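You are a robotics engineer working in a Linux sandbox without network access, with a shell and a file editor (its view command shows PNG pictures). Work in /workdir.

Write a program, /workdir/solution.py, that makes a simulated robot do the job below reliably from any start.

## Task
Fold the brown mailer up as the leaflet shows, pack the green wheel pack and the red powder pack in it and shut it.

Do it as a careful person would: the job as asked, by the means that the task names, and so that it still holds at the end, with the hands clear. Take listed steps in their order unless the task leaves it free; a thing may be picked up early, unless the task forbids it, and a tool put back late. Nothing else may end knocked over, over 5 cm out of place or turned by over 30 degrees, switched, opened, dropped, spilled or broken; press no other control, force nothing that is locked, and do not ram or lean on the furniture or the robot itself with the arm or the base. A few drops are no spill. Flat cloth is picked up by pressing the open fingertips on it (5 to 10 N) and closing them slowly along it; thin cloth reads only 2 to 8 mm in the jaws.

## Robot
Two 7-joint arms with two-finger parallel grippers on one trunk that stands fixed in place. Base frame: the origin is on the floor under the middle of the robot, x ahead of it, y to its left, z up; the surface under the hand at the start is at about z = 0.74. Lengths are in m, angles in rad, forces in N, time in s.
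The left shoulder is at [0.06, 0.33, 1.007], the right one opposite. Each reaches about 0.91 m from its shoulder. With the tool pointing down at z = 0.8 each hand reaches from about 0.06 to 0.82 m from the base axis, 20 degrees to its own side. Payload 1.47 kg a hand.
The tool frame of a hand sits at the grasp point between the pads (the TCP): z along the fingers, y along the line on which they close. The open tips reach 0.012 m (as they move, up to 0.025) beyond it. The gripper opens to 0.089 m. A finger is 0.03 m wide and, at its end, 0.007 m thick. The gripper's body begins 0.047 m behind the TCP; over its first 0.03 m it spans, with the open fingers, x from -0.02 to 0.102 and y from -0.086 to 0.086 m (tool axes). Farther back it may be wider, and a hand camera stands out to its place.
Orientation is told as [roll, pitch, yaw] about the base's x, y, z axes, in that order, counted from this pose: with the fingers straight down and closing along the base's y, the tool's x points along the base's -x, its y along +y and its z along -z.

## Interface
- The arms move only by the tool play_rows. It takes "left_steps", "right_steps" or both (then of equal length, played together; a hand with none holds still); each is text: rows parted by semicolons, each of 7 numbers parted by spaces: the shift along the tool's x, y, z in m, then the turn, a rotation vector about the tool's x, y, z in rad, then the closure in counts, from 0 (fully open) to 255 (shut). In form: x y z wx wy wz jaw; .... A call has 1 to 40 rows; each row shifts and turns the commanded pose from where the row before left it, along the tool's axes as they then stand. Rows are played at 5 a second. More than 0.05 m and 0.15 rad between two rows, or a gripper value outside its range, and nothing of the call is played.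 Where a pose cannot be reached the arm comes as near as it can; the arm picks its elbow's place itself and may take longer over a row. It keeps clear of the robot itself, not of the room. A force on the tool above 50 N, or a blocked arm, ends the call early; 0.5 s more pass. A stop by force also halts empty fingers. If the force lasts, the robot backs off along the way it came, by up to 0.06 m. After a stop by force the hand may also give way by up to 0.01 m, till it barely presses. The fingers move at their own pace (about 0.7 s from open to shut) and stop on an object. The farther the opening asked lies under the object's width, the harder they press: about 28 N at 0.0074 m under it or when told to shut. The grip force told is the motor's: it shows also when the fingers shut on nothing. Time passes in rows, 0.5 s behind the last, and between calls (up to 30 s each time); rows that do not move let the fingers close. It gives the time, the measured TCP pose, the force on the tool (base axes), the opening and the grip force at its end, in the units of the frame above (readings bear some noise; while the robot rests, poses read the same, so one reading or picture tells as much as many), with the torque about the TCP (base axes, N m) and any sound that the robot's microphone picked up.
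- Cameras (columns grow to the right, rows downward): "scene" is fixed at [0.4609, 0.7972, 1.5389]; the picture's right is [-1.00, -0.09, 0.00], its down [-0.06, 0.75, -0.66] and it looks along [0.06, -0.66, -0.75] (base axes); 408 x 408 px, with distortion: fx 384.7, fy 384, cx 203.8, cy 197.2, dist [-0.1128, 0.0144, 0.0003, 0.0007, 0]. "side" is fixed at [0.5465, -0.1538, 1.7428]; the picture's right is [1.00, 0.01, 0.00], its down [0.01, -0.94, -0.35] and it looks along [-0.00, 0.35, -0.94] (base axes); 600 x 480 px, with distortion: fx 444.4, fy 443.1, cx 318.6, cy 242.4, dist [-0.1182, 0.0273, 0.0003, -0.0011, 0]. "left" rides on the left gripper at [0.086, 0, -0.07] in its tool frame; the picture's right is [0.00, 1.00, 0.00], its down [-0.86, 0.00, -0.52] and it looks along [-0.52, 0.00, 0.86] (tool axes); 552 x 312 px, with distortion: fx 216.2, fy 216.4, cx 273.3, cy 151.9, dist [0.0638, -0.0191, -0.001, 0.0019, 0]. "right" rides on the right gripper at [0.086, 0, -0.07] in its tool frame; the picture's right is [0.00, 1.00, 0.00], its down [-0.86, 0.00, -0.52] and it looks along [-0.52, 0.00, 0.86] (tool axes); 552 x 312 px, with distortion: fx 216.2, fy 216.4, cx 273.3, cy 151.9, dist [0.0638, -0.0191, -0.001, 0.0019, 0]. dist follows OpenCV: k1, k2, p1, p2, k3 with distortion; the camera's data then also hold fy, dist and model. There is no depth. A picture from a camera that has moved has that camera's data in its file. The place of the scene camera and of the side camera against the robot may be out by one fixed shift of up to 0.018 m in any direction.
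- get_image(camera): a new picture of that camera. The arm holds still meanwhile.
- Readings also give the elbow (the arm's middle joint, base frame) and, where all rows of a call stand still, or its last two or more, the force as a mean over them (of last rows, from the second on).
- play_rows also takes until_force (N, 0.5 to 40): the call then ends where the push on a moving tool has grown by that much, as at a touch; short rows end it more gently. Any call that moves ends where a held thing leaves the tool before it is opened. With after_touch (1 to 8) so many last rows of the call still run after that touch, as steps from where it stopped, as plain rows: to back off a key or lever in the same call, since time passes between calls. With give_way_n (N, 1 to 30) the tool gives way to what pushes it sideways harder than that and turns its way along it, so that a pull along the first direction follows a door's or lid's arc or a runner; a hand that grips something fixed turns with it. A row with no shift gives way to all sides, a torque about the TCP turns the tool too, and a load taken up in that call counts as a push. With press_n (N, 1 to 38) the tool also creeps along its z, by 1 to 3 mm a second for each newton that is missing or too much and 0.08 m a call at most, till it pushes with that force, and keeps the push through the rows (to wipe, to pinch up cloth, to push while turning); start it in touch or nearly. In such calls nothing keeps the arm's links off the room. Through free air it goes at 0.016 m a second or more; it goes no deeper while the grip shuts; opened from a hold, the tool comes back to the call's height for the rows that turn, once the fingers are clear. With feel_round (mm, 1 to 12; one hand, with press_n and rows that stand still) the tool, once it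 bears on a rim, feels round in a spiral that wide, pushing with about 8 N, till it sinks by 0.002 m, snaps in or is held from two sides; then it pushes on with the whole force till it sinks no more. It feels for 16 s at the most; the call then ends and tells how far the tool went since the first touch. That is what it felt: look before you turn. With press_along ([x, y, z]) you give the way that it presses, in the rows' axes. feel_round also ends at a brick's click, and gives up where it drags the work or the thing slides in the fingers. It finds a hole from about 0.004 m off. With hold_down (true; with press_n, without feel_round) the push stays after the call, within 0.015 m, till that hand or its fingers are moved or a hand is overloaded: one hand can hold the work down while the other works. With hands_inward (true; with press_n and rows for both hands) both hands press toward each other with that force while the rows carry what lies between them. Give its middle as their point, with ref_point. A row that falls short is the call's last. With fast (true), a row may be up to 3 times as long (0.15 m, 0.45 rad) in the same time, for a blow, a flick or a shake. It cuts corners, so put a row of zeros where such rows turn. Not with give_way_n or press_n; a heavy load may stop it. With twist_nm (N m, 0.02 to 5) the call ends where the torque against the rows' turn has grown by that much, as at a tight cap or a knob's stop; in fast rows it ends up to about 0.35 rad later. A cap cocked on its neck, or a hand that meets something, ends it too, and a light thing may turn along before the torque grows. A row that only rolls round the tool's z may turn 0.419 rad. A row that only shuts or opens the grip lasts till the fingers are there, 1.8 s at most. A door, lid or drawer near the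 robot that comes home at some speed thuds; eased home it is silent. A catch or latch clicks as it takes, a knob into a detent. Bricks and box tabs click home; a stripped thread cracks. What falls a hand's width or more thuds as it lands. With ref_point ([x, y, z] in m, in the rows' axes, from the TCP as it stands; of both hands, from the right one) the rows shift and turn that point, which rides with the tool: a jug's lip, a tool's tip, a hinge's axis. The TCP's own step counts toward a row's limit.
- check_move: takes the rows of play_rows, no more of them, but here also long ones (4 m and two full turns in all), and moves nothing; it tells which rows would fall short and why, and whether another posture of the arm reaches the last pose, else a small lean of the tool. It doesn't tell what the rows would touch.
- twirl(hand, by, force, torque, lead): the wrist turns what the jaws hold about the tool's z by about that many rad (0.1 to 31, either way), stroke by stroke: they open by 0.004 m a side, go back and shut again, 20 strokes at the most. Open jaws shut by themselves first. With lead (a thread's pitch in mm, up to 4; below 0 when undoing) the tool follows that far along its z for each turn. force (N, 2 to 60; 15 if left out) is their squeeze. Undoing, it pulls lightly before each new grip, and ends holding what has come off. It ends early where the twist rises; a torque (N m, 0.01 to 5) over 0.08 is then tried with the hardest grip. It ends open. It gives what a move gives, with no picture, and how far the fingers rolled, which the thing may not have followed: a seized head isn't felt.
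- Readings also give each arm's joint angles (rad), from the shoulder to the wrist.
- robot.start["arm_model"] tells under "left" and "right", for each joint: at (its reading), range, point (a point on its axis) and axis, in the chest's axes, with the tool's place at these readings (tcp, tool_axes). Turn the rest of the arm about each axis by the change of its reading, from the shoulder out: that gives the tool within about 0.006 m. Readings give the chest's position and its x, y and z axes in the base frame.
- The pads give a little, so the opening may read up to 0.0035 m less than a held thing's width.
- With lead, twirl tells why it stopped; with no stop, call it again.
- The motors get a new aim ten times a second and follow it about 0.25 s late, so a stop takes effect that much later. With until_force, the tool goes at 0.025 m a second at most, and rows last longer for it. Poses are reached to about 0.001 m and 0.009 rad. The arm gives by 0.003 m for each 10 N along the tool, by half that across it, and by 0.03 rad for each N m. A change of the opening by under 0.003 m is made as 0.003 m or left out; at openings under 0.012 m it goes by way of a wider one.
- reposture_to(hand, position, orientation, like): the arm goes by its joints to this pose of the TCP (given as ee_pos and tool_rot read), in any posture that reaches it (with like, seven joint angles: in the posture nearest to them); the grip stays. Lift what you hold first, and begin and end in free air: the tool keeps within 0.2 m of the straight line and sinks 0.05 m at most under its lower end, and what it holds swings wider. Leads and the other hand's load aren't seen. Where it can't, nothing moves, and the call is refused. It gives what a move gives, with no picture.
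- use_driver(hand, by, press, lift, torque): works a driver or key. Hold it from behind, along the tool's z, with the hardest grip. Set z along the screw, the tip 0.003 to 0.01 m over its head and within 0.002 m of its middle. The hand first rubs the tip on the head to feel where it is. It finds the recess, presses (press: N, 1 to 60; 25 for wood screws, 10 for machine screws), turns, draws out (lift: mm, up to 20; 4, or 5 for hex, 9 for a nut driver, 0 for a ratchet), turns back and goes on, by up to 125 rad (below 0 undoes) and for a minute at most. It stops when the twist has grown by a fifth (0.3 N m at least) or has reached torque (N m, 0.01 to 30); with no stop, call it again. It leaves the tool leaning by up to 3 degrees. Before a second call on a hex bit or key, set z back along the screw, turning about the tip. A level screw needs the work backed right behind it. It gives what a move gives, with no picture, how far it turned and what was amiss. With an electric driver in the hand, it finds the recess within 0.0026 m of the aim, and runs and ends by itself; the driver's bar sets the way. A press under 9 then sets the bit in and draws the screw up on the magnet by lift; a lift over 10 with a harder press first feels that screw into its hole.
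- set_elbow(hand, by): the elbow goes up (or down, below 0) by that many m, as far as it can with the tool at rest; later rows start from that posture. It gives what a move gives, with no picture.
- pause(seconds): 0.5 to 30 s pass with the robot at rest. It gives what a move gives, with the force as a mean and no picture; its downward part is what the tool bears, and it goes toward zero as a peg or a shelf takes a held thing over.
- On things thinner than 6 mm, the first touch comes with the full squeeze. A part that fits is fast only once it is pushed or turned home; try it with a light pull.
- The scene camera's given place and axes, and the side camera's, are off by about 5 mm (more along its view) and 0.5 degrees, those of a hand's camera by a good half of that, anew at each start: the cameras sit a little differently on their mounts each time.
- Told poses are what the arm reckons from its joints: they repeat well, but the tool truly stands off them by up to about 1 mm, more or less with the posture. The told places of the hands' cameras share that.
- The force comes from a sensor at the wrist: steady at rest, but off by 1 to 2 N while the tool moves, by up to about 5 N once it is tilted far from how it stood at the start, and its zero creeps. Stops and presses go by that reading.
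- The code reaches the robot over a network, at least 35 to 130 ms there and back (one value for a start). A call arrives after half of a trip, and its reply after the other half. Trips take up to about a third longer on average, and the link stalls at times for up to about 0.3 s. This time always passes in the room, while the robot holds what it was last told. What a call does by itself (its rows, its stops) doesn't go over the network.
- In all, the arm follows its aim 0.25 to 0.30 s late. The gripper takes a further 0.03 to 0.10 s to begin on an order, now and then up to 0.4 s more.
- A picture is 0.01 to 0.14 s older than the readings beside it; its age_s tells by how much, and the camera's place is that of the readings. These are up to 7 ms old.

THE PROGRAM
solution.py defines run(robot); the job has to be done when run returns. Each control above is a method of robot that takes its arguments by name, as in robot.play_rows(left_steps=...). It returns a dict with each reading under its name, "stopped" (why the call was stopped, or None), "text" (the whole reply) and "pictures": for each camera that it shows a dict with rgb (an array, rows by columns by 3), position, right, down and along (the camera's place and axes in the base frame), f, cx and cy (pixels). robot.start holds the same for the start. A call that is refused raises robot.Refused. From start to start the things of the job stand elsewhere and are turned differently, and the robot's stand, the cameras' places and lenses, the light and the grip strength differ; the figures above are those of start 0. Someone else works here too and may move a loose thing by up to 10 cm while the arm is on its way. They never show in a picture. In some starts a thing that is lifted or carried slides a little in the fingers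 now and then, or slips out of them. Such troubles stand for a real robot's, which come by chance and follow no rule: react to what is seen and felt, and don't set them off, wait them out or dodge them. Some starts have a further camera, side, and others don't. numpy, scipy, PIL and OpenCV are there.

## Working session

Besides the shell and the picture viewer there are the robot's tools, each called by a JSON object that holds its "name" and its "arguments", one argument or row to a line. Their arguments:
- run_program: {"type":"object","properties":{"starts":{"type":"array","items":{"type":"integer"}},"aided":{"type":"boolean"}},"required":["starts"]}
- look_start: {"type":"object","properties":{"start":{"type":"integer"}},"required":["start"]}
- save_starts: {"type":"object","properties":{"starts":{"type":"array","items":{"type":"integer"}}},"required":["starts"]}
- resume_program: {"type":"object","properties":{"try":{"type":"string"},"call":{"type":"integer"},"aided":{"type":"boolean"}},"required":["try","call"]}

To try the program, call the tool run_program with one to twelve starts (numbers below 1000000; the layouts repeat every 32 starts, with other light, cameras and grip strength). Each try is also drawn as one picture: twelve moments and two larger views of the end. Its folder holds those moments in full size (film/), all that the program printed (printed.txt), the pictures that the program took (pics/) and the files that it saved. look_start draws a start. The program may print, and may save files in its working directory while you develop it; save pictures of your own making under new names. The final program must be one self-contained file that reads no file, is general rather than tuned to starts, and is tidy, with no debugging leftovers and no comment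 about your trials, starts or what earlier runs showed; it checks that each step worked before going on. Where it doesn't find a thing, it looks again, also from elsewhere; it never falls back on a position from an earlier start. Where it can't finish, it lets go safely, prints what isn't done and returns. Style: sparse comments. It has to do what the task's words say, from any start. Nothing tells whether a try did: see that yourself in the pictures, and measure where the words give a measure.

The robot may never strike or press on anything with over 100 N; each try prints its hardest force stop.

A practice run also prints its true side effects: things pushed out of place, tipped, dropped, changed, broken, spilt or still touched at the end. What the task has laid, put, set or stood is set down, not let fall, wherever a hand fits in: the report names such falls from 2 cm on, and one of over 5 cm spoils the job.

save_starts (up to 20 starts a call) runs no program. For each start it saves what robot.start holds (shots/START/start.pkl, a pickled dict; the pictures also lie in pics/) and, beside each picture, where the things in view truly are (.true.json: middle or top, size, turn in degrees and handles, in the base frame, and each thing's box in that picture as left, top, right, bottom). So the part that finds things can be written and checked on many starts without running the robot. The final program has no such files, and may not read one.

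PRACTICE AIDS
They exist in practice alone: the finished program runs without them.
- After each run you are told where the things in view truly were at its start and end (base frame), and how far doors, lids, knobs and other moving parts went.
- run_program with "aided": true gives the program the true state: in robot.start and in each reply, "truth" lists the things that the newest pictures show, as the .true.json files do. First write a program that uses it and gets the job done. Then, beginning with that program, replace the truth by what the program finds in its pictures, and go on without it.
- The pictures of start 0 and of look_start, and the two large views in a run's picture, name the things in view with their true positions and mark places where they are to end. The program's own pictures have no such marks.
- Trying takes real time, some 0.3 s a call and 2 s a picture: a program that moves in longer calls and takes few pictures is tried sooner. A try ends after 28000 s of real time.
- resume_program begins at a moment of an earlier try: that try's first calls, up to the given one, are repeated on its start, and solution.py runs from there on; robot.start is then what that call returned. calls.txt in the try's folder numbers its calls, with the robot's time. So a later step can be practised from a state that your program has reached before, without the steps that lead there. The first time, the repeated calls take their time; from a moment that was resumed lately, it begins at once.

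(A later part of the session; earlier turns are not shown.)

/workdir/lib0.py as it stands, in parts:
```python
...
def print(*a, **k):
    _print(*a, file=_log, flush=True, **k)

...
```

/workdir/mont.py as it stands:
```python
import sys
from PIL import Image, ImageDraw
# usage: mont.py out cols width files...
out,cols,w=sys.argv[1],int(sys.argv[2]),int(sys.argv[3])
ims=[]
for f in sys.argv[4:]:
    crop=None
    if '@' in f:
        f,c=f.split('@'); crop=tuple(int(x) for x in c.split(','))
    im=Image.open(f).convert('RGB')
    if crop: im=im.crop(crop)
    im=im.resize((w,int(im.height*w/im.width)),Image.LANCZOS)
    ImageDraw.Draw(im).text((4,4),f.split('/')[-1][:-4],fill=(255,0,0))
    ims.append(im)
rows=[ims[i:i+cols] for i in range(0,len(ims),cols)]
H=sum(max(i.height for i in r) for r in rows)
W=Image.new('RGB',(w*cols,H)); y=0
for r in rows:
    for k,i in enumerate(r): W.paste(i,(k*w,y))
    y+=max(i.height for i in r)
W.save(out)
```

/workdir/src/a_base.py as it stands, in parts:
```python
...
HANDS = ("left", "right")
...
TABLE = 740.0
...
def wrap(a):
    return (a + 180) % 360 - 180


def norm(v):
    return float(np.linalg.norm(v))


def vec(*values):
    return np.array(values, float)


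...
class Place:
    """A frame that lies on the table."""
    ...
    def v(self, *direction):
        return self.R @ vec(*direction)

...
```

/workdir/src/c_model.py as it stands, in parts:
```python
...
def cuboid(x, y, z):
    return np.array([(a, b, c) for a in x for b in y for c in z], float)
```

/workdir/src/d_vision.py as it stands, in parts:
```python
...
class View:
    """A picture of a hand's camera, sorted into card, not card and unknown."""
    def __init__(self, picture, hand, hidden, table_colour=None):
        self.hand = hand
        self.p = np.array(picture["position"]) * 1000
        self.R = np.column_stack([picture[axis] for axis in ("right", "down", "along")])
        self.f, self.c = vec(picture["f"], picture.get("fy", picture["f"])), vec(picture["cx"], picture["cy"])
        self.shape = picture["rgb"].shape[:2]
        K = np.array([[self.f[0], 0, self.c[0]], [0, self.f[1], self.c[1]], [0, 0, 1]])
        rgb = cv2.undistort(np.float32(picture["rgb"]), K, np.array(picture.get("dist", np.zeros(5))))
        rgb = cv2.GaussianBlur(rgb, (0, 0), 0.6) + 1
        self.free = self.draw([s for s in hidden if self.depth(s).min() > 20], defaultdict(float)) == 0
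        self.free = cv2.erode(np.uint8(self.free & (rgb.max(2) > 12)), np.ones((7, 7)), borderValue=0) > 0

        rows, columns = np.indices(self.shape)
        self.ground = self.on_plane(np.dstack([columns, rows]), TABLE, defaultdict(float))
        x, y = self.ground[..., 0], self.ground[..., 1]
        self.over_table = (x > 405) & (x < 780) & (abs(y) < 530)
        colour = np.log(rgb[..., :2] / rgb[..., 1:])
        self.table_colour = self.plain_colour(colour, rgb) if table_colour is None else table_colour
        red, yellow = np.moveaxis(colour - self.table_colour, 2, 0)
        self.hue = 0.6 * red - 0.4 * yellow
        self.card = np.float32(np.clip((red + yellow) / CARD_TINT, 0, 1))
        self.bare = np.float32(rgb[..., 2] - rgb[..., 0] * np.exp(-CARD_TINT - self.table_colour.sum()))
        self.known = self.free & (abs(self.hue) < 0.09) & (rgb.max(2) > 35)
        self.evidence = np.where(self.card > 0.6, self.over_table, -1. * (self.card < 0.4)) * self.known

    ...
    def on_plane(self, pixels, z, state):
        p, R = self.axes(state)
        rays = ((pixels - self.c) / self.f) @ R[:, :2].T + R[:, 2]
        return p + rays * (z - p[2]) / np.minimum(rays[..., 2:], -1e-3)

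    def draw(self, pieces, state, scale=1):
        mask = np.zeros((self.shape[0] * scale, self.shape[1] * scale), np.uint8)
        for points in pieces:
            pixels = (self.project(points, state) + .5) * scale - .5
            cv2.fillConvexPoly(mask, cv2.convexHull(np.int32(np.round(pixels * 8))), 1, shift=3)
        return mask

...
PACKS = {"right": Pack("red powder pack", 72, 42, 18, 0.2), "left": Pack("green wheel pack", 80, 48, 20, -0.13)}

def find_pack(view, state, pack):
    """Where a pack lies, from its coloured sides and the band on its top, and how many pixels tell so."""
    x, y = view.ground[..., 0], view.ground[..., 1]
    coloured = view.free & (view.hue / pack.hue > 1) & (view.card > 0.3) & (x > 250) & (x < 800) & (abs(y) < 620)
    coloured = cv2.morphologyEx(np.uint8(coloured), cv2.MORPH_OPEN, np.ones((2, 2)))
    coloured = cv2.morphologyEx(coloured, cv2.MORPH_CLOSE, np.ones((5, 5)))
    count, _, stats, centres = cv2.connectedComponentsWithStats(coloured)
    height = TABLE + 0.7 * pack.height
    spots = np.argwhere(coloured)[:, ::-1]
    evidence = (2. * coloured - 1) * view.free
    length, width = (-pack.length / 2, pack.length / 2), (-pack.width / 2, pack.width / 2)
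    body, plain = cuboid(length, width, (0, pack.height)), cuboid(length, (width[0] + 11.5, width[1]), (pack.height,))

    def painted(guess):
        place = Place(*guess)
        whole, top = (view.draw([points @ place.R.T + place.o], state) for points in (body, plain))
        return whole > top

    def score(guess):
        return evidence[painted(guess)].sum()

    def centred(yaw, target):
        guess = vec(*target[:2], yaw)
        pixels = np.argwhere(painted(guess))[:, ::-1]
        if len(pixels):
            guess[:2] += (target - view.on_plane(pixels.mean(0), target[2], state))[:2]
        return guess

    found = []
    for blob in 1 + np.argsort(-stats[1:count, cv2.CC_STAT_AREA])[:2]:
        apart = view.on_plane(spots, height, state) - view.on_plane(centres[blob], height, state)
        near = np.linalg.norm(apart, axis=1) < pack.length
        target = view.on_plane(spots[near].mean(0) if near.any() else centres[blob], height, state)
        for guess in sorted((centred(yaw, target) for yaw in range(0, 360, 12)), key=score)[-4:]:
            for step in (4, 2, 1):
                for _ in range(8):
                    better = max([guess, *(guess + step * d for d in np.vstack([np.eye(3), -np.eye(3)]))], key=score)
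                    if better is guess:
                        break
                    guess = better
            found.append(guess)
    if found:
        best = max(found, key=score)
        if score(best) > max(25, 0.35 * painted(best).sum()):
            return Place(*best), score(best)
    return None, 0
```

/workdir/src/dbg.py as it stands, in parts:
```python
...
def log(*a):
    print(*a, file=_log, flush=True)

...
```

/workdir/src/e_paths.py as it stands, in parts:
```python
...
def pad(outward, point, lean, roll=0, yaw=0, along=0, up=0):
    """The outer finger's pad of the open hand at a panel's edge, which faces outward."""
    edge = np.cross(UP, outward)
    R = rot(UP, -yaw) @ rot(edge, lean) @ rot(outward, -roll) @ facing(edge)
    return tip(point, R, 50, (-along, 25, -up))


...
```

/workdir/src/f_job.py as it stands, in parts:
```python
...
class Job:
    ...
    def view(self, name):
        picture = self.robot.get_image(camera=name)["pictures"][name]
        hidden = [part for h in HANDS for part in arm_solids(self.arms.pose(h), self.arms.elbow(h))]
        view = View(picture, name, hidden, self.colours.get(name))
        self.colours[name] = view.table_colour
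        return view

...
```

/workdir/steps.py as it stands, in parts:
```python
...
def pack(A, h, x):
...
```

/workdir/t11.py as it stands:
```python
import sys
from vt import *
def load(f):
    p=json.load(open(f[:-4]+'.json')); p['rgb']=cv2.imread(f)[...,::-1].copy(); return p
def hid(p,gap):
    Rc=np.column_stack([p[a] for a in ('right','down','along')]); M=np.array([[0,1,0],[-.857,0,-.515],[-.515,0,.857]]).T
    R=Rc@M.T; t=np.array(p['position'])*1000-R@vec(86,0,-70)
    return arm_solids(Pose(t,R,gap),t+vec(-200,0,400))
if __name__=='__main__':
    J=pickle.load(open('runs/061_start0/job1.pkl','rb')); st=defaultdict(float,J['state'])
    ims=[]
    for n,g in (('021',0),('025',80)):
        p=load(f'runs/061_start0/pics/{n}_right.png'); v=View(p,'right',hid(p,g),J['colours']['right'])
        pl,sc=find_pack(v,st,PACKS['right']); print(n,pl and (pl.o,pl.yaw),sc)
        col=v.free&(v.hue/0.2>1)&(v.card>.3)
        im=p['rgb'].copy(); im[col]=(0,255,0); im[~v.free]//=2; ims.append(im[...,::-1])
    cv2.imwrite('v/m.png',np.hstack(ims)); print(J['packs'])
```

View /workdir/v/m.png

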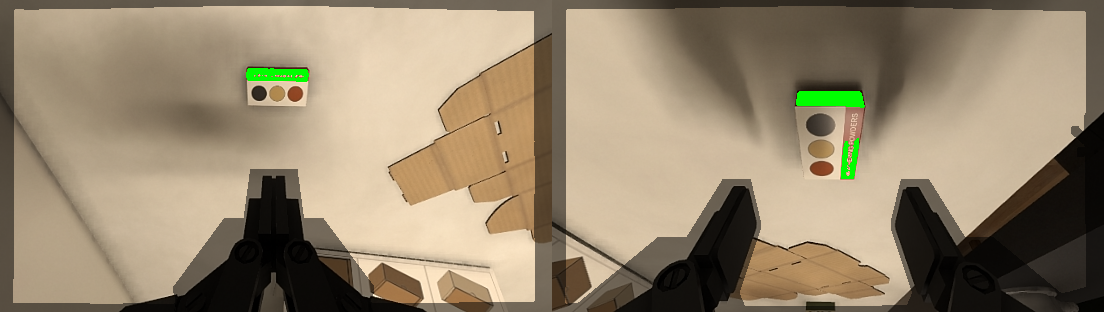

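```bash
cd /workdir
python3 - <<'EOF'
import pickle
J=pickle.load(open('/workdir/runs/061_start3/job12.pkl','rb'))
print(J['reply'].keys()); print(J['reply']['text'])
print([ (t['name'],t['centre'],t['yaw']) for t in J['reply'].get('truth',[]) if 'pack' in t['name']])
EOF
ls runs/061_start3/pics/*.png | wc -l; ls runs/061_start3/pics | head; sed -n '/== 11 /,/== 13 /p' runs/061_start3/log.txt | cut -c1-200
```

```text
dict_keys(['stopped', 'text', 't', 'left_ee_pos', 'left_tool_rot', 'left_force', 'left_ft_torque', 'left_grip_width', 'left_finger_force', 'left_joint angles', 'left_elbow', 'right_ee_pos', 'right_tool_rot', 'right_force', 'right_ft_torque', 'right_grip_width', 'right_finger_force', 'right_joint angles', 'right_elbow', "right joints allow a turn about the tool's z of", 'chest position', 'chest axes', 'truth'])
t: 618.1
left_ee_pos: [0.4703, 0.1312, 0.9543]
left_tool_rot: [-0.003, -0.068, -1.581]
left_force: [-0.3, 0.6, 0.0]
left_ft_torque: [-0.08, -0.06, 0.02]
left_grip_width: 0.0
left_finger_force: 22.8
left_joint angles: [0.195, -0.049, 0.223, 2.14, 0.087, 1.028, 1.936]
left_elbow: [0.0938, 0.3109, 1.3019]
right_ee_pos: [0.4698, -0.1316, 0.954]
right_tool_rot: [0.002, -0.068, 1.58]
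right_force: [0.4, 0.2, 0.3]
right_ft_torque: [-0.03, 0.04, 0.0]
right_grip_width: 0.0
right_finger_force: 22.4
right_joint angles: [0.188, -0.052, 0.23, 2.145, 0.087, 1.025, 1.936]
right_elbow: [0.093, -0.3118, 1.3021]
right joints allow a turn about the tool's z of: [1.047, -4.887]
chest position: [0.0, -0.0001, 1.007]
chest axes: [[1.0, 0.0, 0.0], [0.0, 1.0, 0.0], [0.0, 0.0, 1.0]]
[('green wheel pack', [0.57, 0.439, 0.75], -115.0), ('red powder pack', [0.489, -0.032, 0.752], 177.0)]
83
000_left.json
000_left.png
000_right.json
000_right.png
000_scene.json
000_scene.png
000_side.json
000_side.png
006_left.json
006_left.png
== 11 pack the red powder pack c241 t571 g[-437.7   87.3   10. ] y-26 r[263.8 119.5   9. ] y52
   . c245 t580 n1 l[130.1 -16.9 190.1] F[ 0.5 -0.8 -0.3] r[285.   98.5  62.5] F[-0.2  0.5  0.1] w79.9 | e(1.4 0.8 0.0) F90 B89 lfe90 lbe90 lo90 lt86 li94 rbe90 rt85
   . c247 t582 n1 l[130.  -16.7 190.1] F[ 0.2 -0.5 -0.3] r[285.9  97.9 162.1] F[0.  0.1 0. ] w79.9 | e(1.3 0.8 0.1) F90 B89 lfe90 lbe90 lo90 lt86 li94 rt85
   . c253 t592 n1 l[129.9 -16.6 190. ] F[ 0.1 -0.3  0.1] r[228.4  87.2  62.6] F[0.3 0.3 0.4] w79.9 | e(1.2 0.8 0.0) B89 lfe90 lo90 lt86 li94 rbe90 ro90 rt85 ri94
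   . c255 t593 n2 l[129.9 -16.7 190.1] F[ 0.1 -0.3 -0.3] r[229.7  83.4  15.6] F[0.  0.4 0.7] w79.9 | e(1.2 0.8 0.0) B89 lfe90 lo90 lt86 li94 rbe90 ro90 rt85 ri94
   . c256 t595 n3 l[129.9 -16.6 190.1] F[ 0.  -0.3 -0.1] r[228.2  81.1   6.8] F[0.2 0.5 0.4] w42.2 | e(1.2 0.8 0.0) B89 lfe90 lo90 lt86 li94 rbe90 ro90 rt85 ri94
   . c257 t596 n1 l[129.8 -16.6 190. ] F[ 0.5 -0.2 -0.1] r[228.7  80.9 106.5] F[ 0.3  0.5 -0.3] w42.2 | e(1.2 0.8 0.0) B89 lfe90 lbe90 lo90 lt86 li94 rbe90 ro90 rt85
 L28 c259 t600 l ag0.96/94 at(488 -0 -90) e(1.5 0.2 -0.3) | F91 B88/89 lfe85/90 lbe85/90 lt80/86 li100/94 rfe84/90 rt80/85
   . c260 t602 n1 l[129.9 -16.8 190. ] F[ 0.1  0.1 -0.1] r[ 19.4 -13.9 104.6] F[ 0.   0.5 -0.3] w42.2 | e(1.5 0.2 -0.3) F90 B89 lt86 rfe90 rbe90 ro90 rt85 ri94
   . c261 t604 n2 l[130.  -16.9 190.1] F[ 0.3 -0.1 -0.3] r[31.1  1.7 25.3] F[ 0.   0.6 -0.2] w42.2 | e(1.6 0.2 -0.3) F90 B89 lfe90 lo90 lt86 li94 rfe90 rbe90 ro90 rt85 ri94
   . c262 t606 n1 STOP l[130.  -16.9 190.1] F[ 0.2 -0.2 -0.2] r[31.2  2.3 15.7] F[0.  0.5 0.6] w42.2 | e(1.6 0.2 -0.3) F90 B89 lfe90 lo90 lt86 li94 rfe90 rbe90 ro90 rt85 ri94
   . c263 t608 n3 l[130.  -16.9 190.1] F[ 0.2 -0.2 -0.1] r[30.8  1.6 17.4] F[0.  0.4 0.1] w52.2 | e(1.6 0.2 -0.3) F90 B89 lfe90 lo90 lt86 li94 rfe90 rbe90 ro90 rt85 ri94
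   . c264 t609 n3 l[130.  -16.9 190.1] F[ 0.3 -0.2 -0.3] r[ 20.1 -15.8 100.9] F[0.6 0.4 0.1] w52.2 | e(1.5 0.2 -0.3) F90 B89 lt86 rfe90 rbe90 ro90 rt85 ri94
   . c265 t611 n2 l[130.1 -16.9 190.1] F[ 0.5 -0.5 -0.1] r[270.3 -20.7 170.5] F[0.2 0.7 0.7] | e(1.6 0.2 -0.3) F90 B89 lfe90 lbe90 lo90 lt86 li94 rt85
   . c267 t618 n1 l[129.9 -17.  190.1] F[ 0.6 -0.3  0. ] r[129.6 -19.5 189.8] F[-0.2  0.4  0.3] | e(1.5 0.2 -0.3) B89 lfe90 lo90 lt86 li94 rfe90 ro90 rt85 ri94
== 12 pack the green wheel pack c267 t618 g[-438.5   85.2   10. ] y-25 r[31.8  0.5 12. ] y-93
   . c275 t633 n1 l[438.4  88.6  61.3] F[ 0.1 -0.2  0.3] w79.9 r[130.3 -19.7 190.1] F[0.1 0.3 0.2] | e(1.5 0.2 -0.3) F90 B89 lt86 rfe90 rbe90 ro90 rt85 ri94
   . c277 t634 n2 l[436.9  84.5  14.4] F[ 0.2 -0.4  0.5] w79.9 r[130.2 -19.7 190.1] F[0.  0.4 0.2] | e(1.5 0.2 -0.3) F90 B89 lt86 rfe90 rbe90 ro90 rt85 ri94
   . c278 t636 n3 l[438.9  85.6   6.2] F[ 0.1 -0.5  0.7] w47.4 r[130.2 -19.6 190.1] F[0.  0.4 0.1] | e(1.5 0.2 -0.3) F90 B89 lt86 rfe90 rbe90 ro90 rt85 ri94
   . c279 t637 n1 l[439.2  85.4 106.1] F[ 0.2 -0.1 -0.3] w47.4 r[130.1 -19.6 190.1] F[0.2 0.4 0.2] | e(1.5 0.2 -0.3) F90 B89 lt86 rfe90 rbe90 ro90 rt85 ri94
 L29 c281 t638 r ag0.98/102 at(488 2 -90) e(-0.6 0.1 -1.0) | F91 B88/89 lfe85/90 lt80/86 rfe83/90 rbe85/90 rt80/85 ri100/94
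   . c282 t640 n1 l[ 19.5 -14.4 103.3] F[ 0.2 -0.  -0.6] w47.4 r[132.3 -18.1 189.5] F[0.1 0.3 0.1] | e(-0.5 0.1 -1.0) F90 B89 lfe90 lbe90 lo90 lt86 li94 rt85
   . c283 t642 n2 l[31.7  2.9 24.7] F[-0.3  0.3  0. ] w47.4 r[132.2 -18.2 189.6] F[-0.   0.2  0. ] | e(-0.5 0.1 -1.0) F90 B89 lfe90 lbe90 lo90 lt86 li94 rfe90 ro90 rt85 ri94
   . c284 t644 n1 STOP l[31.3  2.9 15.6] F[ 0.1 -0.   0.4] w47.4 r[132.2 -18.2 189.5] F[ 0.1  0.2 -0.1] | e(-0.5 0.1 -1.0) F90 B89 lfe90 lbe90 lo90 lt86 li94 rfe90 ro90 rt85 ri94
   . c285 t646 n3 l[30.5  2.2 18.3] F[ 0.1 -0.2  0.1] w58.1 r[132.2 -18.2 189.5] F[-0.   0.1 -0.1] | e(-0.5 0.1 -1.0) F90 B89 lfe90 lbe90 lo90 lt86 li94 rfe90 ro90 rt85 ri94
   . c286 t647 n3 l[ 19.5 -15.6 101.4] F[-0.2 -0.2 -0.1] w58.1 r[132.2 -18.2 189.5] F[-0.   0.2 -0.1] | e(-0.5 0.1 -1.0) F90 B89 lfe90 lbe90 lo90 lt86 li94 rt85 ri94
   . c287 t649 n2 l[269.8 -20.7 169.9] F[ 0.1 -0.1 -0.1] r[132.3 -18.2 189.5] F[-0.2  0.1  0.3] | e(-0.6 0.1 -1.0) F90 B89 lt86 rfe90 rbe90 ro90 rt85 ri94
   . c289 t656 n1 l[128.3 -20.1 189.3] F[ 0.1 -0.9  0.2] r[132.4 -18.3 189.5] F[-0.   0.3  0.3] | e(-0.6 0.1 -1.0) B89 lfe90 lo90 lt86 li94 rfe90 ro90 rt85 ri94
== 13 fold the right wing c289 t656 g[-32.1   2.8  13. ] y-86 r[36.9  2.1 12. ] y-92
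```

```bash
cd /workdir; df -h . | tail -1; du -sh runs; cat > t12.py <<'EOF'
# hue statistics on the pack's band under glare, and of everything else
from t11 import *
import glob
J=pickle.load(open('runs/061_start0/job1.pkl','rb')); st=defaultdict(float,J['state'])
ims=[]
for n,g,h in (('025',80,'right'),('032',80,'right'),('019',0,'left')):
    p=load(f'runs/061_start0/pics/{n}_{h}.png'); v=View(p,h,hid(p,g),J['colours'][h])
    e=np.clip(v.hue/PACKS[h].hue,0,1.5); ims.append(cv2.applyColorMap(np.uint8(e*170*v.free),cv2.COLORMAP_JET))
cv2.imwrite('v/m.png',np.hstack(ims))
EOF
python3 t12.py
```

```text
/dev/vda        252G  2.3G   79G   3% /
648M	runs
```

View /workdir/v/m.png

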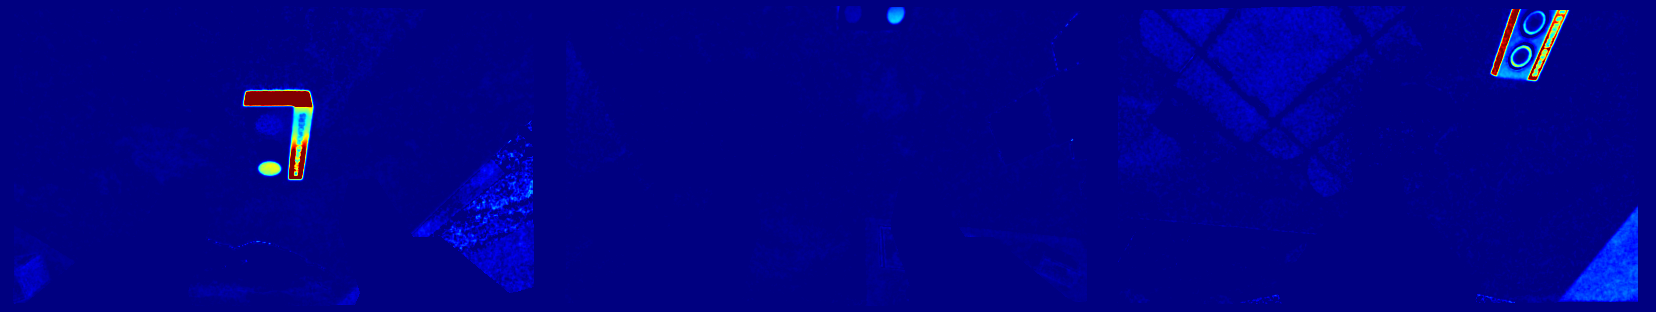

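```bash
cd /workdir; cp src/d_vision.py /tmp/old_vision.py; python3 - <<'EOF'
s=open('/workdir/src/d_vision.py').read()
old=s[s.index("    x, y = view.ground[..., 0], view.ground[..., 1]\n    coloured"):s.index("    length, width = (-pack.length")]
new='''    x, y = view.ground[..., 0], view.ground[..., 1]
    colour = np.float32(view.hue / pack.hue * (view.free & (view.card > 0.2) & (x > 250) & (x < 800) & (abs(y) < 620)))
    colour = cv2.morphologyEx(cv2.morphologyEx(colour, cv2.MORPH_OPEN, np.ones((2, 2))), cv2.MORPH_CLOSE, np.ones((5, 5)))
    count, _, stats, centres = cv2.connectedComponentsWithStats(np.uint8(colour > 1))
    height = TABLE + 0.7 * pack.height
    spots = np.argwhere(colour > 1)[:, ::-1]
    evidence = np.clip(2 * colour - 1, -1, 1) * view.free
'''
open('/workdir/src/d_vision.py','w').write(s.replace(old,new))
EOF
cat > t13.py <<'EOF'
from t11 import *
import glob
G=dict(globals()); exec(open('/tmp/old_vision.py').read(),G); old=G['find_pack']
for run in sys.argv[1:]:
    J=pickle.load(open(f'runs/{run}/job1.pkl','rb')); st=defaultdict(float,J['state'])
    print(run,[(t['name'][0],t['centre'][:2],t['yaw']) for t in J['reply']['truth'] if 'pack' in t['name']])
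    for f in sorted(glob.glob(f'runs/{run}/pics/*.png')):
        h=f[:-4].split('_')[-1]
        if h not in HANDS: continue
        p=load(f); v=View(p,h,hid(p,0)+hid(p,80),J['colours'][h])
        r=[fn(v,st,PACKS[h]) for fn in (old,find_pack)]
        t=['%.0f %.0f %.0f s%d'%(*a.o[:2],wrap(a.yaw),s) if a else '-' for a,s in r]
        if t!=['-','-']: print('  ',f.split('/')[-1][:-4],' | '.join(t))
EOF
python3 t13.py 061_start0 061_start3 061_start6
```

```text
061_start0 [('g', [0.508, 0.493], 175.0), ('r', [0.479, -0.151], -91.0)]
   000_left - | 511 531 -5 s273
   000_right 484 -148 -90 s270 | 484 -150 -90 s338
   012_left - | 504 490 176 s941
   013_right 478 -154 -91 s838 | 478 -154 -90 s1127
   016_right 480 -158 -92 s235 | 480 -157 -91 s391
   019_left 504 493 175 s690 | 506 493 176 s1021
   021_right 482 -150 -91 s722 | 482 -150 -89 s810
   025_right - | 479 -150 -90 s1689
061_start3 [('g', [0.57, 0.439], -115.0), ('r', [0.584, -0.229], -38.0)]
   000_left - | 578 442 -116 s210
   000_right 588 -228 -37 s135 | 587 -228 -39 s274
   007_right 562 -251 141 s501 | 583 -227 -39 s672
   014_right 582 -230 -39 s627 | 583 -231 -39 s983
   017_right - | 583 -231 -39 s451
   020_left - | 574 441 -116 s767
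   023_left 574 440 -116 s540 | 575 441 -116 s1053
   025_right 565 -252 142 s604 | 585 -227 -38 s706
   029_right 582 -229 -40 s1715 | 582 -229 -40 s2303
   033_right 565 -252 141 s596 | 586 -228 -40 s691
   037_right 583 -229 -39 s1853 | 583 -229 -39 s2305
   041_right 584 -227 -38 s605 | 585 -227 -38 s707
   045_right 582 -228 -39 s1771 | 582 -229 -38 s2246
   081_right 610 -264 -36 s841 | 609 -262 -36 s1214
   284_right 593 -285 142 s606 | 612 -260 -38 s700
   288_right 614 -261 -37 s1879 | 613 -260 -38 s2352
   291_right - | 562 -255 142 s554
   293_right 578 -225 -39 s689 | 577 -225 -38 s891
   296_right 573 -228 -38 s1782 | 573 -228 -38 s2227
   312_left - | 573 440 -116 s804
   314_left - | 574 441 -116 s743
   316_left 574 441 -115 s573 | 574 442 -116 s1033
   319_left 571 440 -116 s1485 | 571 440 -116 s2642
   335_right - | 493 12 -13 s215
   337_right - | 489 12 -8 s245
   345_right - | 490 10 -12 s236
061_start6 [('g', [0.544, 0.305], 30.0), ('r', [0.5, -0.364], -144.0)]
   000_left - | 548 310 32 s172
   000_right 501 -363 -145 s348 | 503 -364 -144 s466
   006_left 547 306 30 s392 | 546 306 29 s614
   014_right 499 -365 -144 s611 | 498 -365 -144 s817
   016_left - | 539 309 29 s618
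   017_right 497 -368 -144 s269 | 500 -367 -143 s426
   026_left - | 539 308 29 s747
   027_right 495 -368 -144 s986 | 495 -368 -144 s1230
   043_left - | 549 294 2 s654
   044_right 498 -367 -142 s1010 | 499 -367 -143 s1256
   253_right 481 -338 36 s565 | 501 -364 -144 s669
   256_right 500 -363 -144 s2028 | 500 -363 -144 s2373
   259_right 501 -364 -144 s563 | 501 -363 -144 s673
   263_right 501 -363 -144 s1835 | 500 -364 -144 s2127
   279_left - | 566 275 -150 s454
   283_left - | 544 308 29 s835
   288_left 546 308 30 s1038 | 545 308 30 s1577
   291_left 544 306 30 s1278 | 543 306 31 s2254
   307_right - | 493 6 -11 s245
   309_right - | 492 7 -10 s249
   316_right - | 494 5 -9 s240
   321_right - | 495 4 -12 s235
   335_right - | 494 6 -12 s243
   343_right - | 574 9 -14 s247
```

```bash
cd /workdir; ls runs/061_start3/pics/3[0-4]*.png; python3 mont.py v/m.png 3 552 runs/061_start3/pics/{291_right,334_left,335_right,302_left,325_right}.png runs/061_start6/pics/279_left.png
```

```text
runs/061_start3/pics/301_left.png
runs/061_start3/pics/312_left.png
runs/061_start3/pics/314_left.png
runs/061_start3/pics/316_left.png
runs/061_start3/pics/319_left.png
runs/061_start3/pics/324_right.png
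runs/061_start3/pics/334_left.png
runs/061_start3/pics/335_right.png
runs/061_start3/pics/337_right.png
runs/061_start3/pics/345_right.png
runs/061_start3/pics/348_left.png
runs/061_start3/pics/349_right.pngTraceback (most recent call last):
  File "/workdir/mont.py", line 10, in <module>
    im=Image.open(f).convert('RGB')
       ~~~~~~~~~~^^^
    fp = builtins.open(filename, "rb")
FileNotFoundError: [Errno 2] No such file or directory: 'runs/061_start3/pics/302_left.png'
```

```bash
cd /workdir; python3 mont.py v/m.png 3 552 runs/061_start3/pics/{291_right,334_left,335_right,324_right,301_left}.png runs/061_start6/pics/279_left.png
```

```text
(no output)
```

View /workdir/v/m.png

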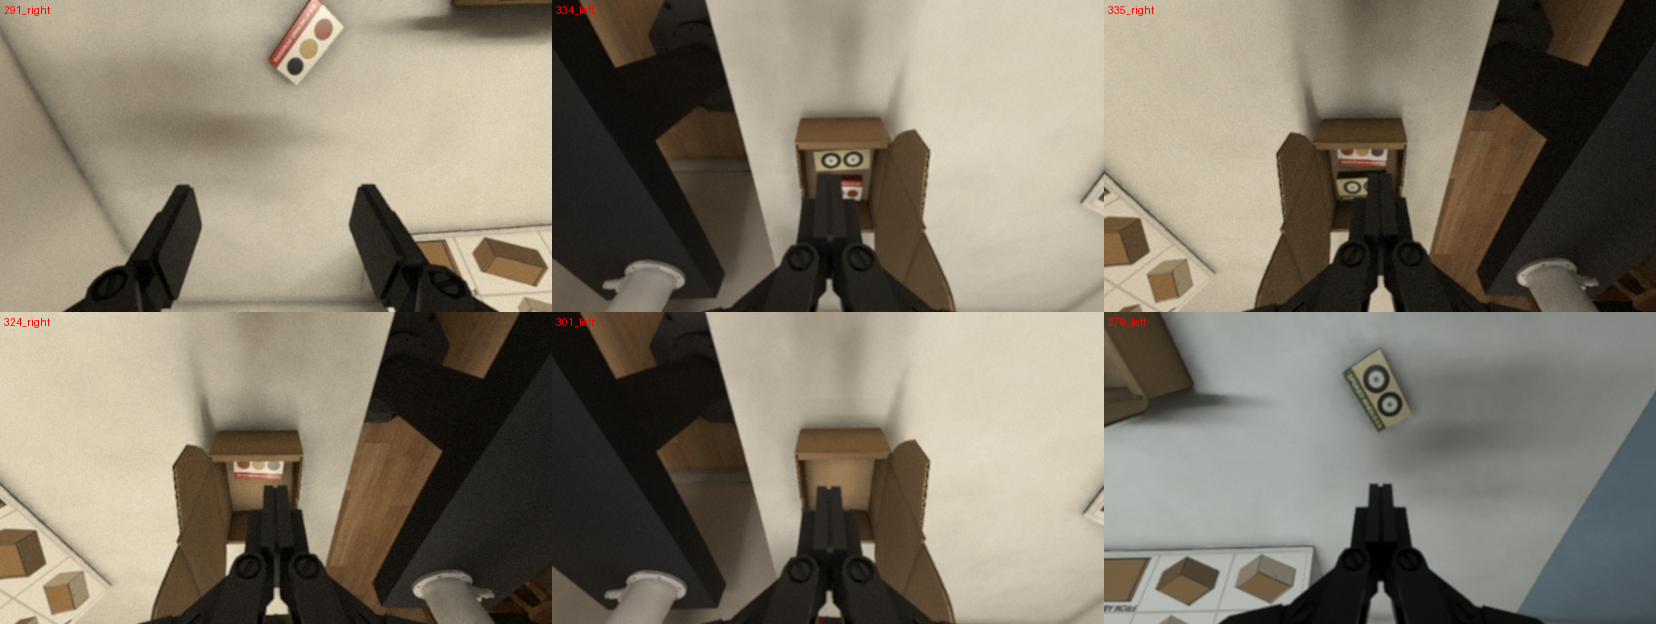

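```bash
cd /workdir; python3 - <<'EOF'
s=open('/workdir/src/d_vision.py').read()
i=s.index("def find_pack")
new='''def find_pack(view, state, pack):
    """Where a pack lies, from its coloured sides and the band and print on its top, and how many pixels tell so."""
    x, y = view.ground[..., 0], view.ground[..., 1]
    colour = np.float32(view.hue / pack.hue * (view.free & (view.card > 0.2) & (x > 250) & (x < 800) & (abs(y) < 620)))
    colour = cv2.morphologyEx(cv2.morphologyEx(colour, cv2.MORPH_OPEN, np.ones((2, 2))), cv2.MORPH_CLOSE, np.ones((5, 5)))
    count, _, stats, centres = cv2.connectedComponentsWithStats(np.uint8(colour > 1))
    height = TABLE + 0.7 * pack.height
    spots = np.argwhere(colour > 1)[:, ::-1]
    evidence = np.clip(2 * colour - 1, -1, 1) * view.free
    pattern = np.clip(2 * cv2.morphologyEx(view.brightness, cv2.MORPH_GRADIENT, np.ones((5, 5))), 0, 1) * view.free
    length, width = (-pack.length / 2, pack.length / 2), (-pack.width / 2, pack.width / 2)
    body, printed = cuboid(length, width, (0, pack.height)), cuboid(length, (width[0] + 11.5, width[1]), (pack.height,))

    def drawn(points, guess):
        place = Place(*guess)
        return view.draw([points @ place.R.T + place.o], state) > 0

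    def painted(guess):
        return drawn(body, guess) & ~drawn(printed, guess)

    def score(guess):
        return evidence[painted(guess)].sum()

    def centred(yaw, target):
        guess = vec(*target[:2], yaw)
        pixels = np.argwhere(painted(guess))[:, ::-1]
        if len(pixels):
            guess[:2] += (target - view.on_plane(pixels.mean(0), target[2], state))[:2]
        return guess

    def improved(guess):
        for step in (4, 2, 1):
            for _ in range(8):
                better = max([guess, *(guess + step * d for d in np.vstack([np.eye(3), -np.eye(3)]))], key=score)
                if better is guess:
                    break
                guess = better
        return guess

    found = []
    for blob in 1 + np.argsort(-stats[1:count, cv2.CC_STAT_AREA])[:2]:
        apart = view.on_plane(spots, height, state) - view.on_plane(centres[blob], height, state)
        near = np.linalg.norm(apart, axis=1) < pack.length
        target = view.on_plane(spots[near].mean(0) if near.any() else centres[blob], height, state)
        for half in (0, 180):
            found += map(improved, sorted((centred(half + yaw, target) for yaw in range(0, 180, 12)), key=score)[-2:])
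    found = [guess for guess in found if score(guess) > max(25, 0.3 * painted(guess).sum())]
    if not found:
        return None, 0
    best = max(found, key=lambda guess: score(guess) + pattern[drawn(printed, guess)].sum() / 2)
    return Place(*best), score(best)
'''
s=s[:i]+new
s=s.replace("        self.hue = 0.6","        self.brightness = np.log(rgb.mean(2))\n        self.hue = 0.6")
open('/workdir/src/d_vision.py','w').write(s)
EOF
time python3 t13.py 061_start0 061_start3 061_start6 061_start5 061_start1| cut -d'|' -f1,2 | awk '{ if ($0 ~ /\|/) {split($0,a,"|"); printf "%s:%s;", $1, a[2]} else printf "\n%s\n", $0}'
```

```text
061_start0 [('g', [0.508, 0.493], 175.0), ('r', [0.479, -0.151], -91.0)]
000_left: 511 531 -5 s273;000_right: 484 -149 -90 s337;012_left: 504 490 176 s941;013_right: 478 -153 -91 s1121;015_left: 500 493 -5 s214;016_right: 480 -157 -91 s391;019_left: 506 493 176 s1021;021_right: 482 -150 -90 s799;025_right: 478 -150 -90 s1681;038_right: 457 -114 1 s100;
061_start3 [('g', [0.57, 0.439], -115.0), ('r', [0.584, -0.229], -38.0)]
000_left: 578 442 -116 s210;000_right: 587 -228 -38 s268;007_right: 583 -227 -39 s672;014_right: 578 -227 -39 s946;017_right: 583 -231 -39 s451;020_left: 573 441 -116 s741;023_left: 575 441 -116 s1053;025_right: 585 -227 -38 s706;029_right: 582 -230 -38 s2288;033_right: 585 -227 -39 s689;037_right: 583 -229 -39 s2305;041_right: 585 -227 -38 s707;045_right: 582 -228 -39 s2242;081_right: 609 -262 -36 s1214;284_right: 612 -260 -38 s700;288_right: 613 -261 -38 s2348;291_right: 588 -234 -38 s489;293_right: 578 -225 -39 s888;296_right: 574 -228 -38 s2217;312_left: 573 440 -116 s804;314_left: 574 441 -116 s739;316_left: 574 441 -116 s1024;319_left: 571 440 -116 s2631;335_right: 493 12 -12 s215;337_right: 490 12 -10 s244;345_right: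 490 10 -12 s236;349_right: 492 11 -16 s195;363_right: 491 10 -16 s194;
061_start6 [('g', [0.544, 0.305], 30.0), ('r', [0.5, -0.364], -144.0)]
000_left: 547 310 30 s172;000_right: 501 -364 -145 s464;006_left: 546 306 29 s614;014_right: 498 -365 -144 s817;016_left: 539 309 29 s618;017_right: 500 -367 -143 s426;026_left: 539 308 29 s747;027_right: 479 -339 37 s1072;043_left: 544 304 27 s927;044_right: 499 -367 -143 s1250;253_right: 500 -364 -143 s657;256_right: 500 -363 -144 s2347;259_right: 501 -363 -144 s671;263_right: 500 -364 -144 s2127;279_left: 546 308 30 s481;281_left: 554 313 28 s239;283_left: 545 307 30 s827;288_left: 545 308 30 s1575;291_left: 544 306 31 s2244;307_right: 494 8 -8 s243;309_right: 493 6 -9 s247;316_right: 494 5 -12 s238;320_left: 500 -19 -163 s209;321_right: 495 4 -12 s235;323_left: 500 -20 -163 s218;335_right: 494 6 -12 s243;343_right: 574 9 -14 s247;
061_start5 [('g', [0.632, 0.312], 158.0), ('r', [0.62, -0.305], -106.0)]
000_right: 623 -304 -105 s403;006_left: 646 346 -22 s408;007_right: 621 -304 -107 s699;014_right: 619 -305 -106 s1060;017_right: 620 -308 -105 s539;020_left: 632 311 159 s481;022_right: 622 -304 -106 s845;026_right: 619 -303 -106 s2167;044_left: 627 312 159 s1046;078_left: 627 311 159 s1647;094_right: 629 -344 -106 s1760;297_right: 631 -341 -106 s855;300_right: 629 -344 -107 s2193;316_left: 630 311 158 s602;320_left: 631 311 158 s2463;
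061_start1 [('g', [0.588, 0.316], 48.0), ('r', [0.618, -0.249], -30.0)]
000_left: 588 320 50 s471;000_right: 624 -247 -29 s275;006_left: 589 318 48 s630;007_right: 622 -246 -30 s721;014_right: 618 -246 -24 s187;017_right: 617 -252 -29 s578;020_left: 593 324 48 s422;022_left: 617 294 -132 s485;024_left: 588 319 50 s702;028_left: 586 315 48 s2358;039_right: 622 -248 -29 s673;043_right: 616 -249 -30 s2115;062_right: 653 -305 -30 s1328;077_left: 586 382 48 s1344;109_right: 653 -304 -29 s1611;123_left: 588 382 47 s1535;
real	0m38.073s
user	0m38.052s
sys	0m0.866s
```

```bash
cd /workdir; python3 mont.py v/m.png 3 552 runs/061_start6/pics/027_right.png runs/061_start5/pics/006_left.png runs/061_start1/pics/022_left.png
```

```text
(no output)
```

View /workdir/v/m.png

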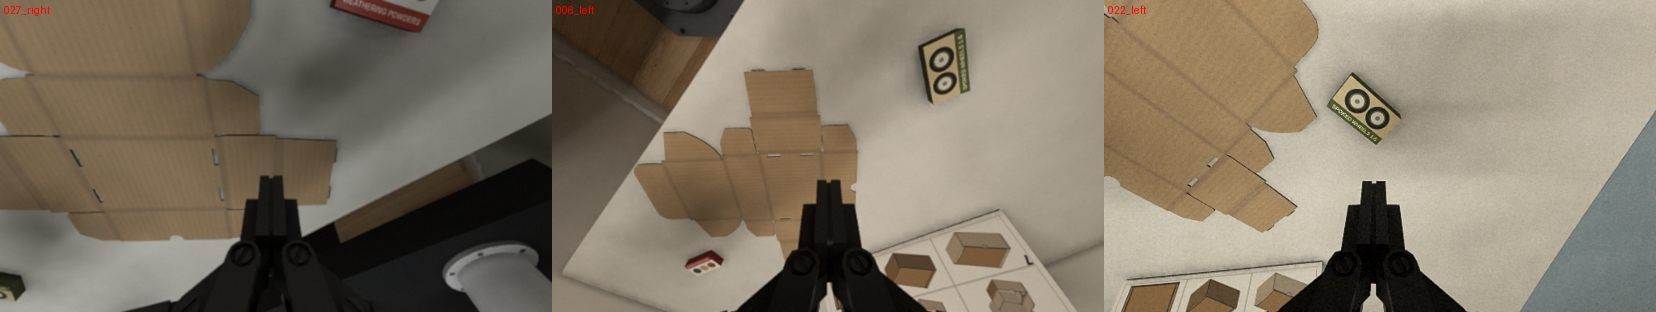

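```bash
cd /workdir; cat > t14.py <<'EOF'
from t11 import *
src=open('src/d_vision.py').read(); src=src[src.index('def find_pack'):].replace("    found = [guess for","    global E; E=evidence\n    for g in found: print(g, int(score(g)), painted(g).sum(), int(pattern[drawn(printed,g)].sum()), drawn(printed,g).sum())\n    found = [guess for")
exec(src); ims=[]
for run,n,h in (('061_start5','006','left'),('061_start1','022','left')):
    J=pickle.load(open(f'runs/{run}/job1.pkl','rb')); st=defaultdict(float,J['state'])
    p=load(f'runs/{run}/pics/{n}_{h}.png'); v=View(p,h,hid(p,0),J['colours'][h]); find_pack(v,st,PACKS[h]); print()
    ims.append(cv2.resize(cv2.applyColorMap(np.uint8((E+1)*127),cv2.COLORMAP_JET)[:160,200:450],None,fx=3,fy=3,interpolation=0))
cv2.imwrite('v/m.png',np.hstack(ims))
EOF
python3 t14.py
```

```text
[645.83 346.4  -20.  ] 384 1137 194 1975
[646.17 345.65 -22.  ] 408 1141 210 1962
[647.38 345.35 338.  ] 405 1134 203 1952
[647.92 344.85 338.  ] 399 1126 213 1942
[645.83 346.4  -20.  ] 384 1137 194 1975
[646.17 345.65 -22.  ] 408 1141 210 1962
[647.38 345.35 338.  ] 405 1134 203 1952
[647.92 344.85 338.  ] 399 1126 213 1942

[600.19 301.3  116.  ] -238 790 1299 1870
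[601.7 330.7  45. ] 228 828 1345 1811
[617.76 294.52 228.  ] 475 888 348 1612
[618.37 294.96 229.  ] 476 900 335 1626
[608.95 314.53  -4.  ] -216 730 1304 1737
[602.59 328.73  25.  ] -87 751 1409 1825
[617.98 294.78 230.  ] 476 896 335 1607
[617.24 293.71 228.  ] 485 874 346 1624
```

View /workdir/v/m.png

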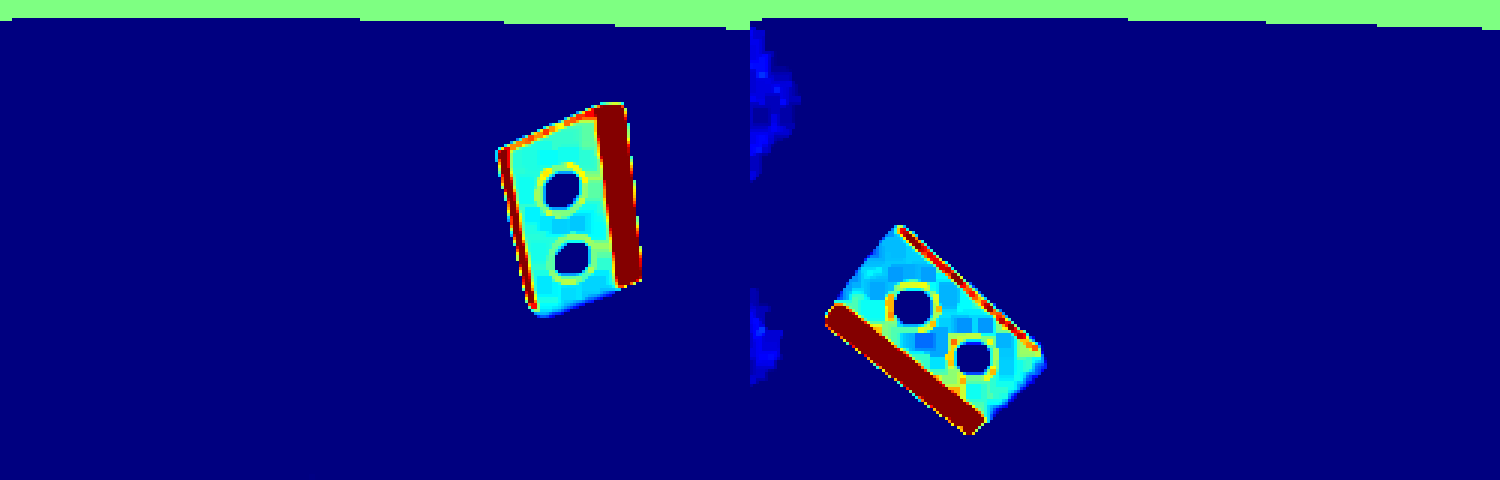

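```bash
cd /workdir; python3 - <<'EOF'
s=open('/workdir/src/d_vision.py').read()
i=s.index("def find_pack")
new='''def find_pack(view, state, pack):
    """Where a pack lies, from its coloured sides and the band and print on its top, and how many pixels tell so."""
    x, y = view.ground[..., 0], view.ground[..., 1]
    colour = np.float32(view.hue / pack.hue * (view.free & (view.card > 0.2) & (x > 250) & (x < 800) & (abs(y) < 620)))
    colour = cv2.morphologyEx(cv2.morphologyEx(colour, cv2.MORPH_OPEN, np.ones((2, 2))), cv2.MORPH_CLOSE, np.ones((5, 5)))
    count, _, stats, centres = cv2.connectedComponentsWithStats(np.uint8(colour > 1))
    contrast = cv2.morphologyEx(view.brightness, cv2.MORPH_GRADIENT, np.ones((5, 5)))
    evidence = np.float32(np.dstack([np.clip(2 * colour - 1, -1, 1), np.minimum(contrast, 0.5)]) * view.free[..., None])
    padded = np.pad(evidence, ((60, 60), (60, 60), (0, 0)))
    length, width = (-pack.length / 2, pack.length / 2), (-pack.width / 2, pack.width / 2)
    shapes = cuboid(length, width, (0, pack.height)), cuboid(length, (width[0] + 11.5, width[1]), (pack.height,))

    def drawn(guess):
        """The coloured and the printed part."""
        place = Place(*guess)
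        whole, printed = (view.draw([points @ place.R.T + place.o], state) for points in shapes)
        return np.dstack([whole > printed, printed > 0])

    def score(guess):
        return evidence[drawn(guess)].sum()

    def matched(pixel, yaw):
        height = TABLE + pack.height
        template = np.float32(drawn((*view.on_plane(pixel, height, state)[:2], yaw)))
        shift = vec(*cv2.minMaxLoc(cv2.matchTemplate(padded, template, cv2.TM_CCORR))[3]) - 60
        return vec(*view.on_plane(pixel + shift, height, state)[:2], yaw)

    def improved(guess):
        for step in (4, 2, 1):
            for _ in range(8):
                better = max([guess, *(guess + step * d for d in np.vstack([np.eye(3), -np.eye(3)]))], key=score)
                if better is guess:
                    break
                guess = better
        return guess

    blobs = 1 + np.argsort(-stats[1:count, cv2.CC_STAT_AREA])[:2]
    guesses = [matched(centres[blob], yaw) for blob in blobs for yaw in range(0, 360, 15)]
    for guess in sorted(map(improved, sorted(guesses, key=score)[-4:]), key=score, reverse=True):
        coloured = evidence[drawn(guess)[..., 0], 0]
        if coloured.sum() > max(25, 0.3 * len(coloured)):
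            return Place(*guess), coloured.sum()
    return None, 0
'''
open('/workdir/src/d_vision.py','w').write(s[:i]+new)
EOF
sed -i 's/for fn in (old,find_pack)\]/for fn in (find_pack,find_pack)[:1]]*2/' t13.py
time python3 t13.py 061_start0 061_start3 061_start6 061_start5 061_start1| awk '{ if ($0 ~ /\|/) {split($0,a,"|"); printf "%s:%s;", $1, a[2]} else printf "\n%s\n", $0}'
```

```text
061_start0 [('g', [0.508, 0.493], 175.0), ('r', [0.479, -0.151], -91.0)]
000_left: 508 494 175 s361;000_right: 484 -149 -89 s338;012_left: 504 490 176 s941;013_right: 478 -153 -91 s1110;015_left: 500 492 174 s285;016_right: 480 -157 -91 s389;019_left: 506 494 175 s1011;021_right: 482 -150 -90 s807;025_right: 479 -150 -91 s1654;035_right: 484 -150 -93 s185;
061_start3 [('g', [0.57, 0.439], -115.0), ('r', [0.584, -0.229], -38.0)]
000_left: 577 442 -118 s204;000_right: 586 -228 -38 s266;007_right: 583 -227 -39 s674;014_right: 581 -229 -39 s1000;017_right: 582 -231 -38 s454;020_left: 574 441 -116 s749;023_left: 574 441 -115 s1038;025_right: 585 -226 -39 s704;029_right: 582 -230 -38 s2283;033_right: 585 -226 -38 s699;037_right: 583 -229 -39 s2278;041_right: 585 -227 -39 s711;045_right: 582 -229 -38 s2227;081_right: 607 -261 -38 s1144;284_right: 612 -260 -37 s699;288_right: 613 -260 -37 s2346;291_right: 576 -225 -38 s665;293_right: 577 -226 -38 s889;296_right: 574 -228 -38 s2164;312_left: 573 440 -116 s797;314_left: 574 441 -115 s740;316_left: 574 440 -116 s1013;319_left: 570 440 -116 s2637;335_right: 515 27 -104 s148;337_right: 516 27 -104 s140;345_right: 485 14 179 s245;349_right: 489 14 178 s198;363_right: 488 13 -180 s181;371_right: 569 10 178 s195;
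061_start6 [('g', [0.544, 0.305], 30.0), ('r', [0.5, -0.364], -144.0)]
000_left: 548 308 30 s164;000_right: 500 -365 -146 s452;006_left: 546 305 29 s600;014_right: 498 -366 -144 s807;016_left: 538 307 29 s609;017_right: 499 -367 -144 s417;026_left: 539 306 29 s739;027_right: 499 -365 -144 s1357;043_left: 542 306 32 s921;044_right: 498 -367 -144 s1247;253_right: 500 -364 -144 s662;256_right: 499 -363 -144 s2339;259_right: 501 -363 -144 s667;263_right: 500 -363 -142 s2058;279_left: 543 306 30 s491;281_left: 545 307 30 s359;283_left: 545 307 30 s833;286_left: 544 306 29 s394;288_left: 545 308 30 s1575;291_left: 543 306 31 s2278;307_right: 517 25 -99 s137;309_right: 517 24 -100 s137;316_right: 491 9 -180 s229;321_right: 491 9 179 s222;323_left: 501 -19 -163 s216;335_right: 495 5 -14 s241;343_right: 575 8 -16 s243;
061_start5 [('g', [0.632, 0.312], 158.0), ('r', [0.62, -0.305], -106.0)]
000_left: 634 312 159 s167;000_right: 623 -304 -106 s405;006_left: 632 311 158 s561;007_right: 621 -304 -105 s696;014_right: 618 -306 -106 s1054;016_left: 626 312 158 s490;017_right: 620 -308 -105 s536;020_left: 631 311 158 s492;022_right: 621 -305 -106 s845;026_right: 624 -305 -118 s1540;044_left: 627 311 158 s1004;078_left: 629 310 158 s1650;094_right: 629 -344 -106 s1753;297_right: 631 -342 -106 s853;300_right: 624 -363 -104 s756;316_left: 630 311 158 s620;320_left: 631 311 158 s2467;
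061_start1 [('g', [0.588, 0.316], 48.0), ('r', [0.618, -0.249], -30.0)]
000_left: 588 319 48 s442;000_right: 624 -247 -30 s273;006_left: 589 318 48 s622;007_right: 621 -246 -30 s715;017_right: 617 -252 -30 s587;020_left: 588 319 49 s498;022_left: 588 317 49 s499;024_left: 588 318 49 s695;028_left: 586 315 48 s2392;039_right: 622 -248 -29 s689;043_right: 616 -249 -29 s2090;062_right: 653 -305 -30 s1338;077_left: 586 381 49 s1342;109_right: 653 -304 -30 s1598;123_left: 588 382 48 s1521;
real	1m15.511s
user	1m15.676s
sys	0m0.639s
```

```bash
cd /workdir; python3 - <<'EOF'
s=open('/workdir/src/d_vision.py').read()
old=s[s.index("    def matched(pixel, yaw):"):s.index("    def improved(guess):")]
new='''    def matched(pixel, yaw):
        for _ in range(2):
            template = np.float32(drawn((*view.on_plane(pixel, TABLE + pack.height, state)[:2], yaw)))
            pixel = pixel + cv2.minMaxLoc(cv2.matchTemplate(padded, template, cv2.TM_CCORR))[3] - 60
        return vec(*view.on_plane(pixel, TABLE + pack.height, state)[:2], yaw)

'''
s=s.replace(old,new)
open('/workdir/src/d_vision.py','w').write(s)
EOF
cat > t15.py <<'EOF'
from t11 import *
for run,n,h in (('061_start5','026','right'),('061_start5','300','right'),('061_start0','025','right'),('061_start6','263','right'),('061_start1','028','left')):
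    J=pickle.load(open(f'runs/{run}/job1.pkl','rb')); st=defaultdict(float,J['state'])
    p=load(f'runs/{run}/pics/{n}_{h}.png'); v=View(p,h,hid(p,80),J['colours'][h]); t=time.time(); a,s=find_pack(v,st,PACKS[h]); print(a.o,a.yaw,s,time.time()-t)
EOF
python3 t15.py
```

```text
[ 619.44 -303.95  740.  ] 254.0 2468.7598 0.6899983882904053
[ 629.43 -343.94  740.  ] 255.0 2428.3677 0.6849782466888428
[ 478.63 -150.29  740.  ] 270.0 1802.4817 1.2055082321166992
[ 500.1  -363.46  740.  ] 216.0 2304.5608 0.6743748188018799
[586.26 315.16 740.  ] 48.0 2599.7144 1.2342276573181152
```

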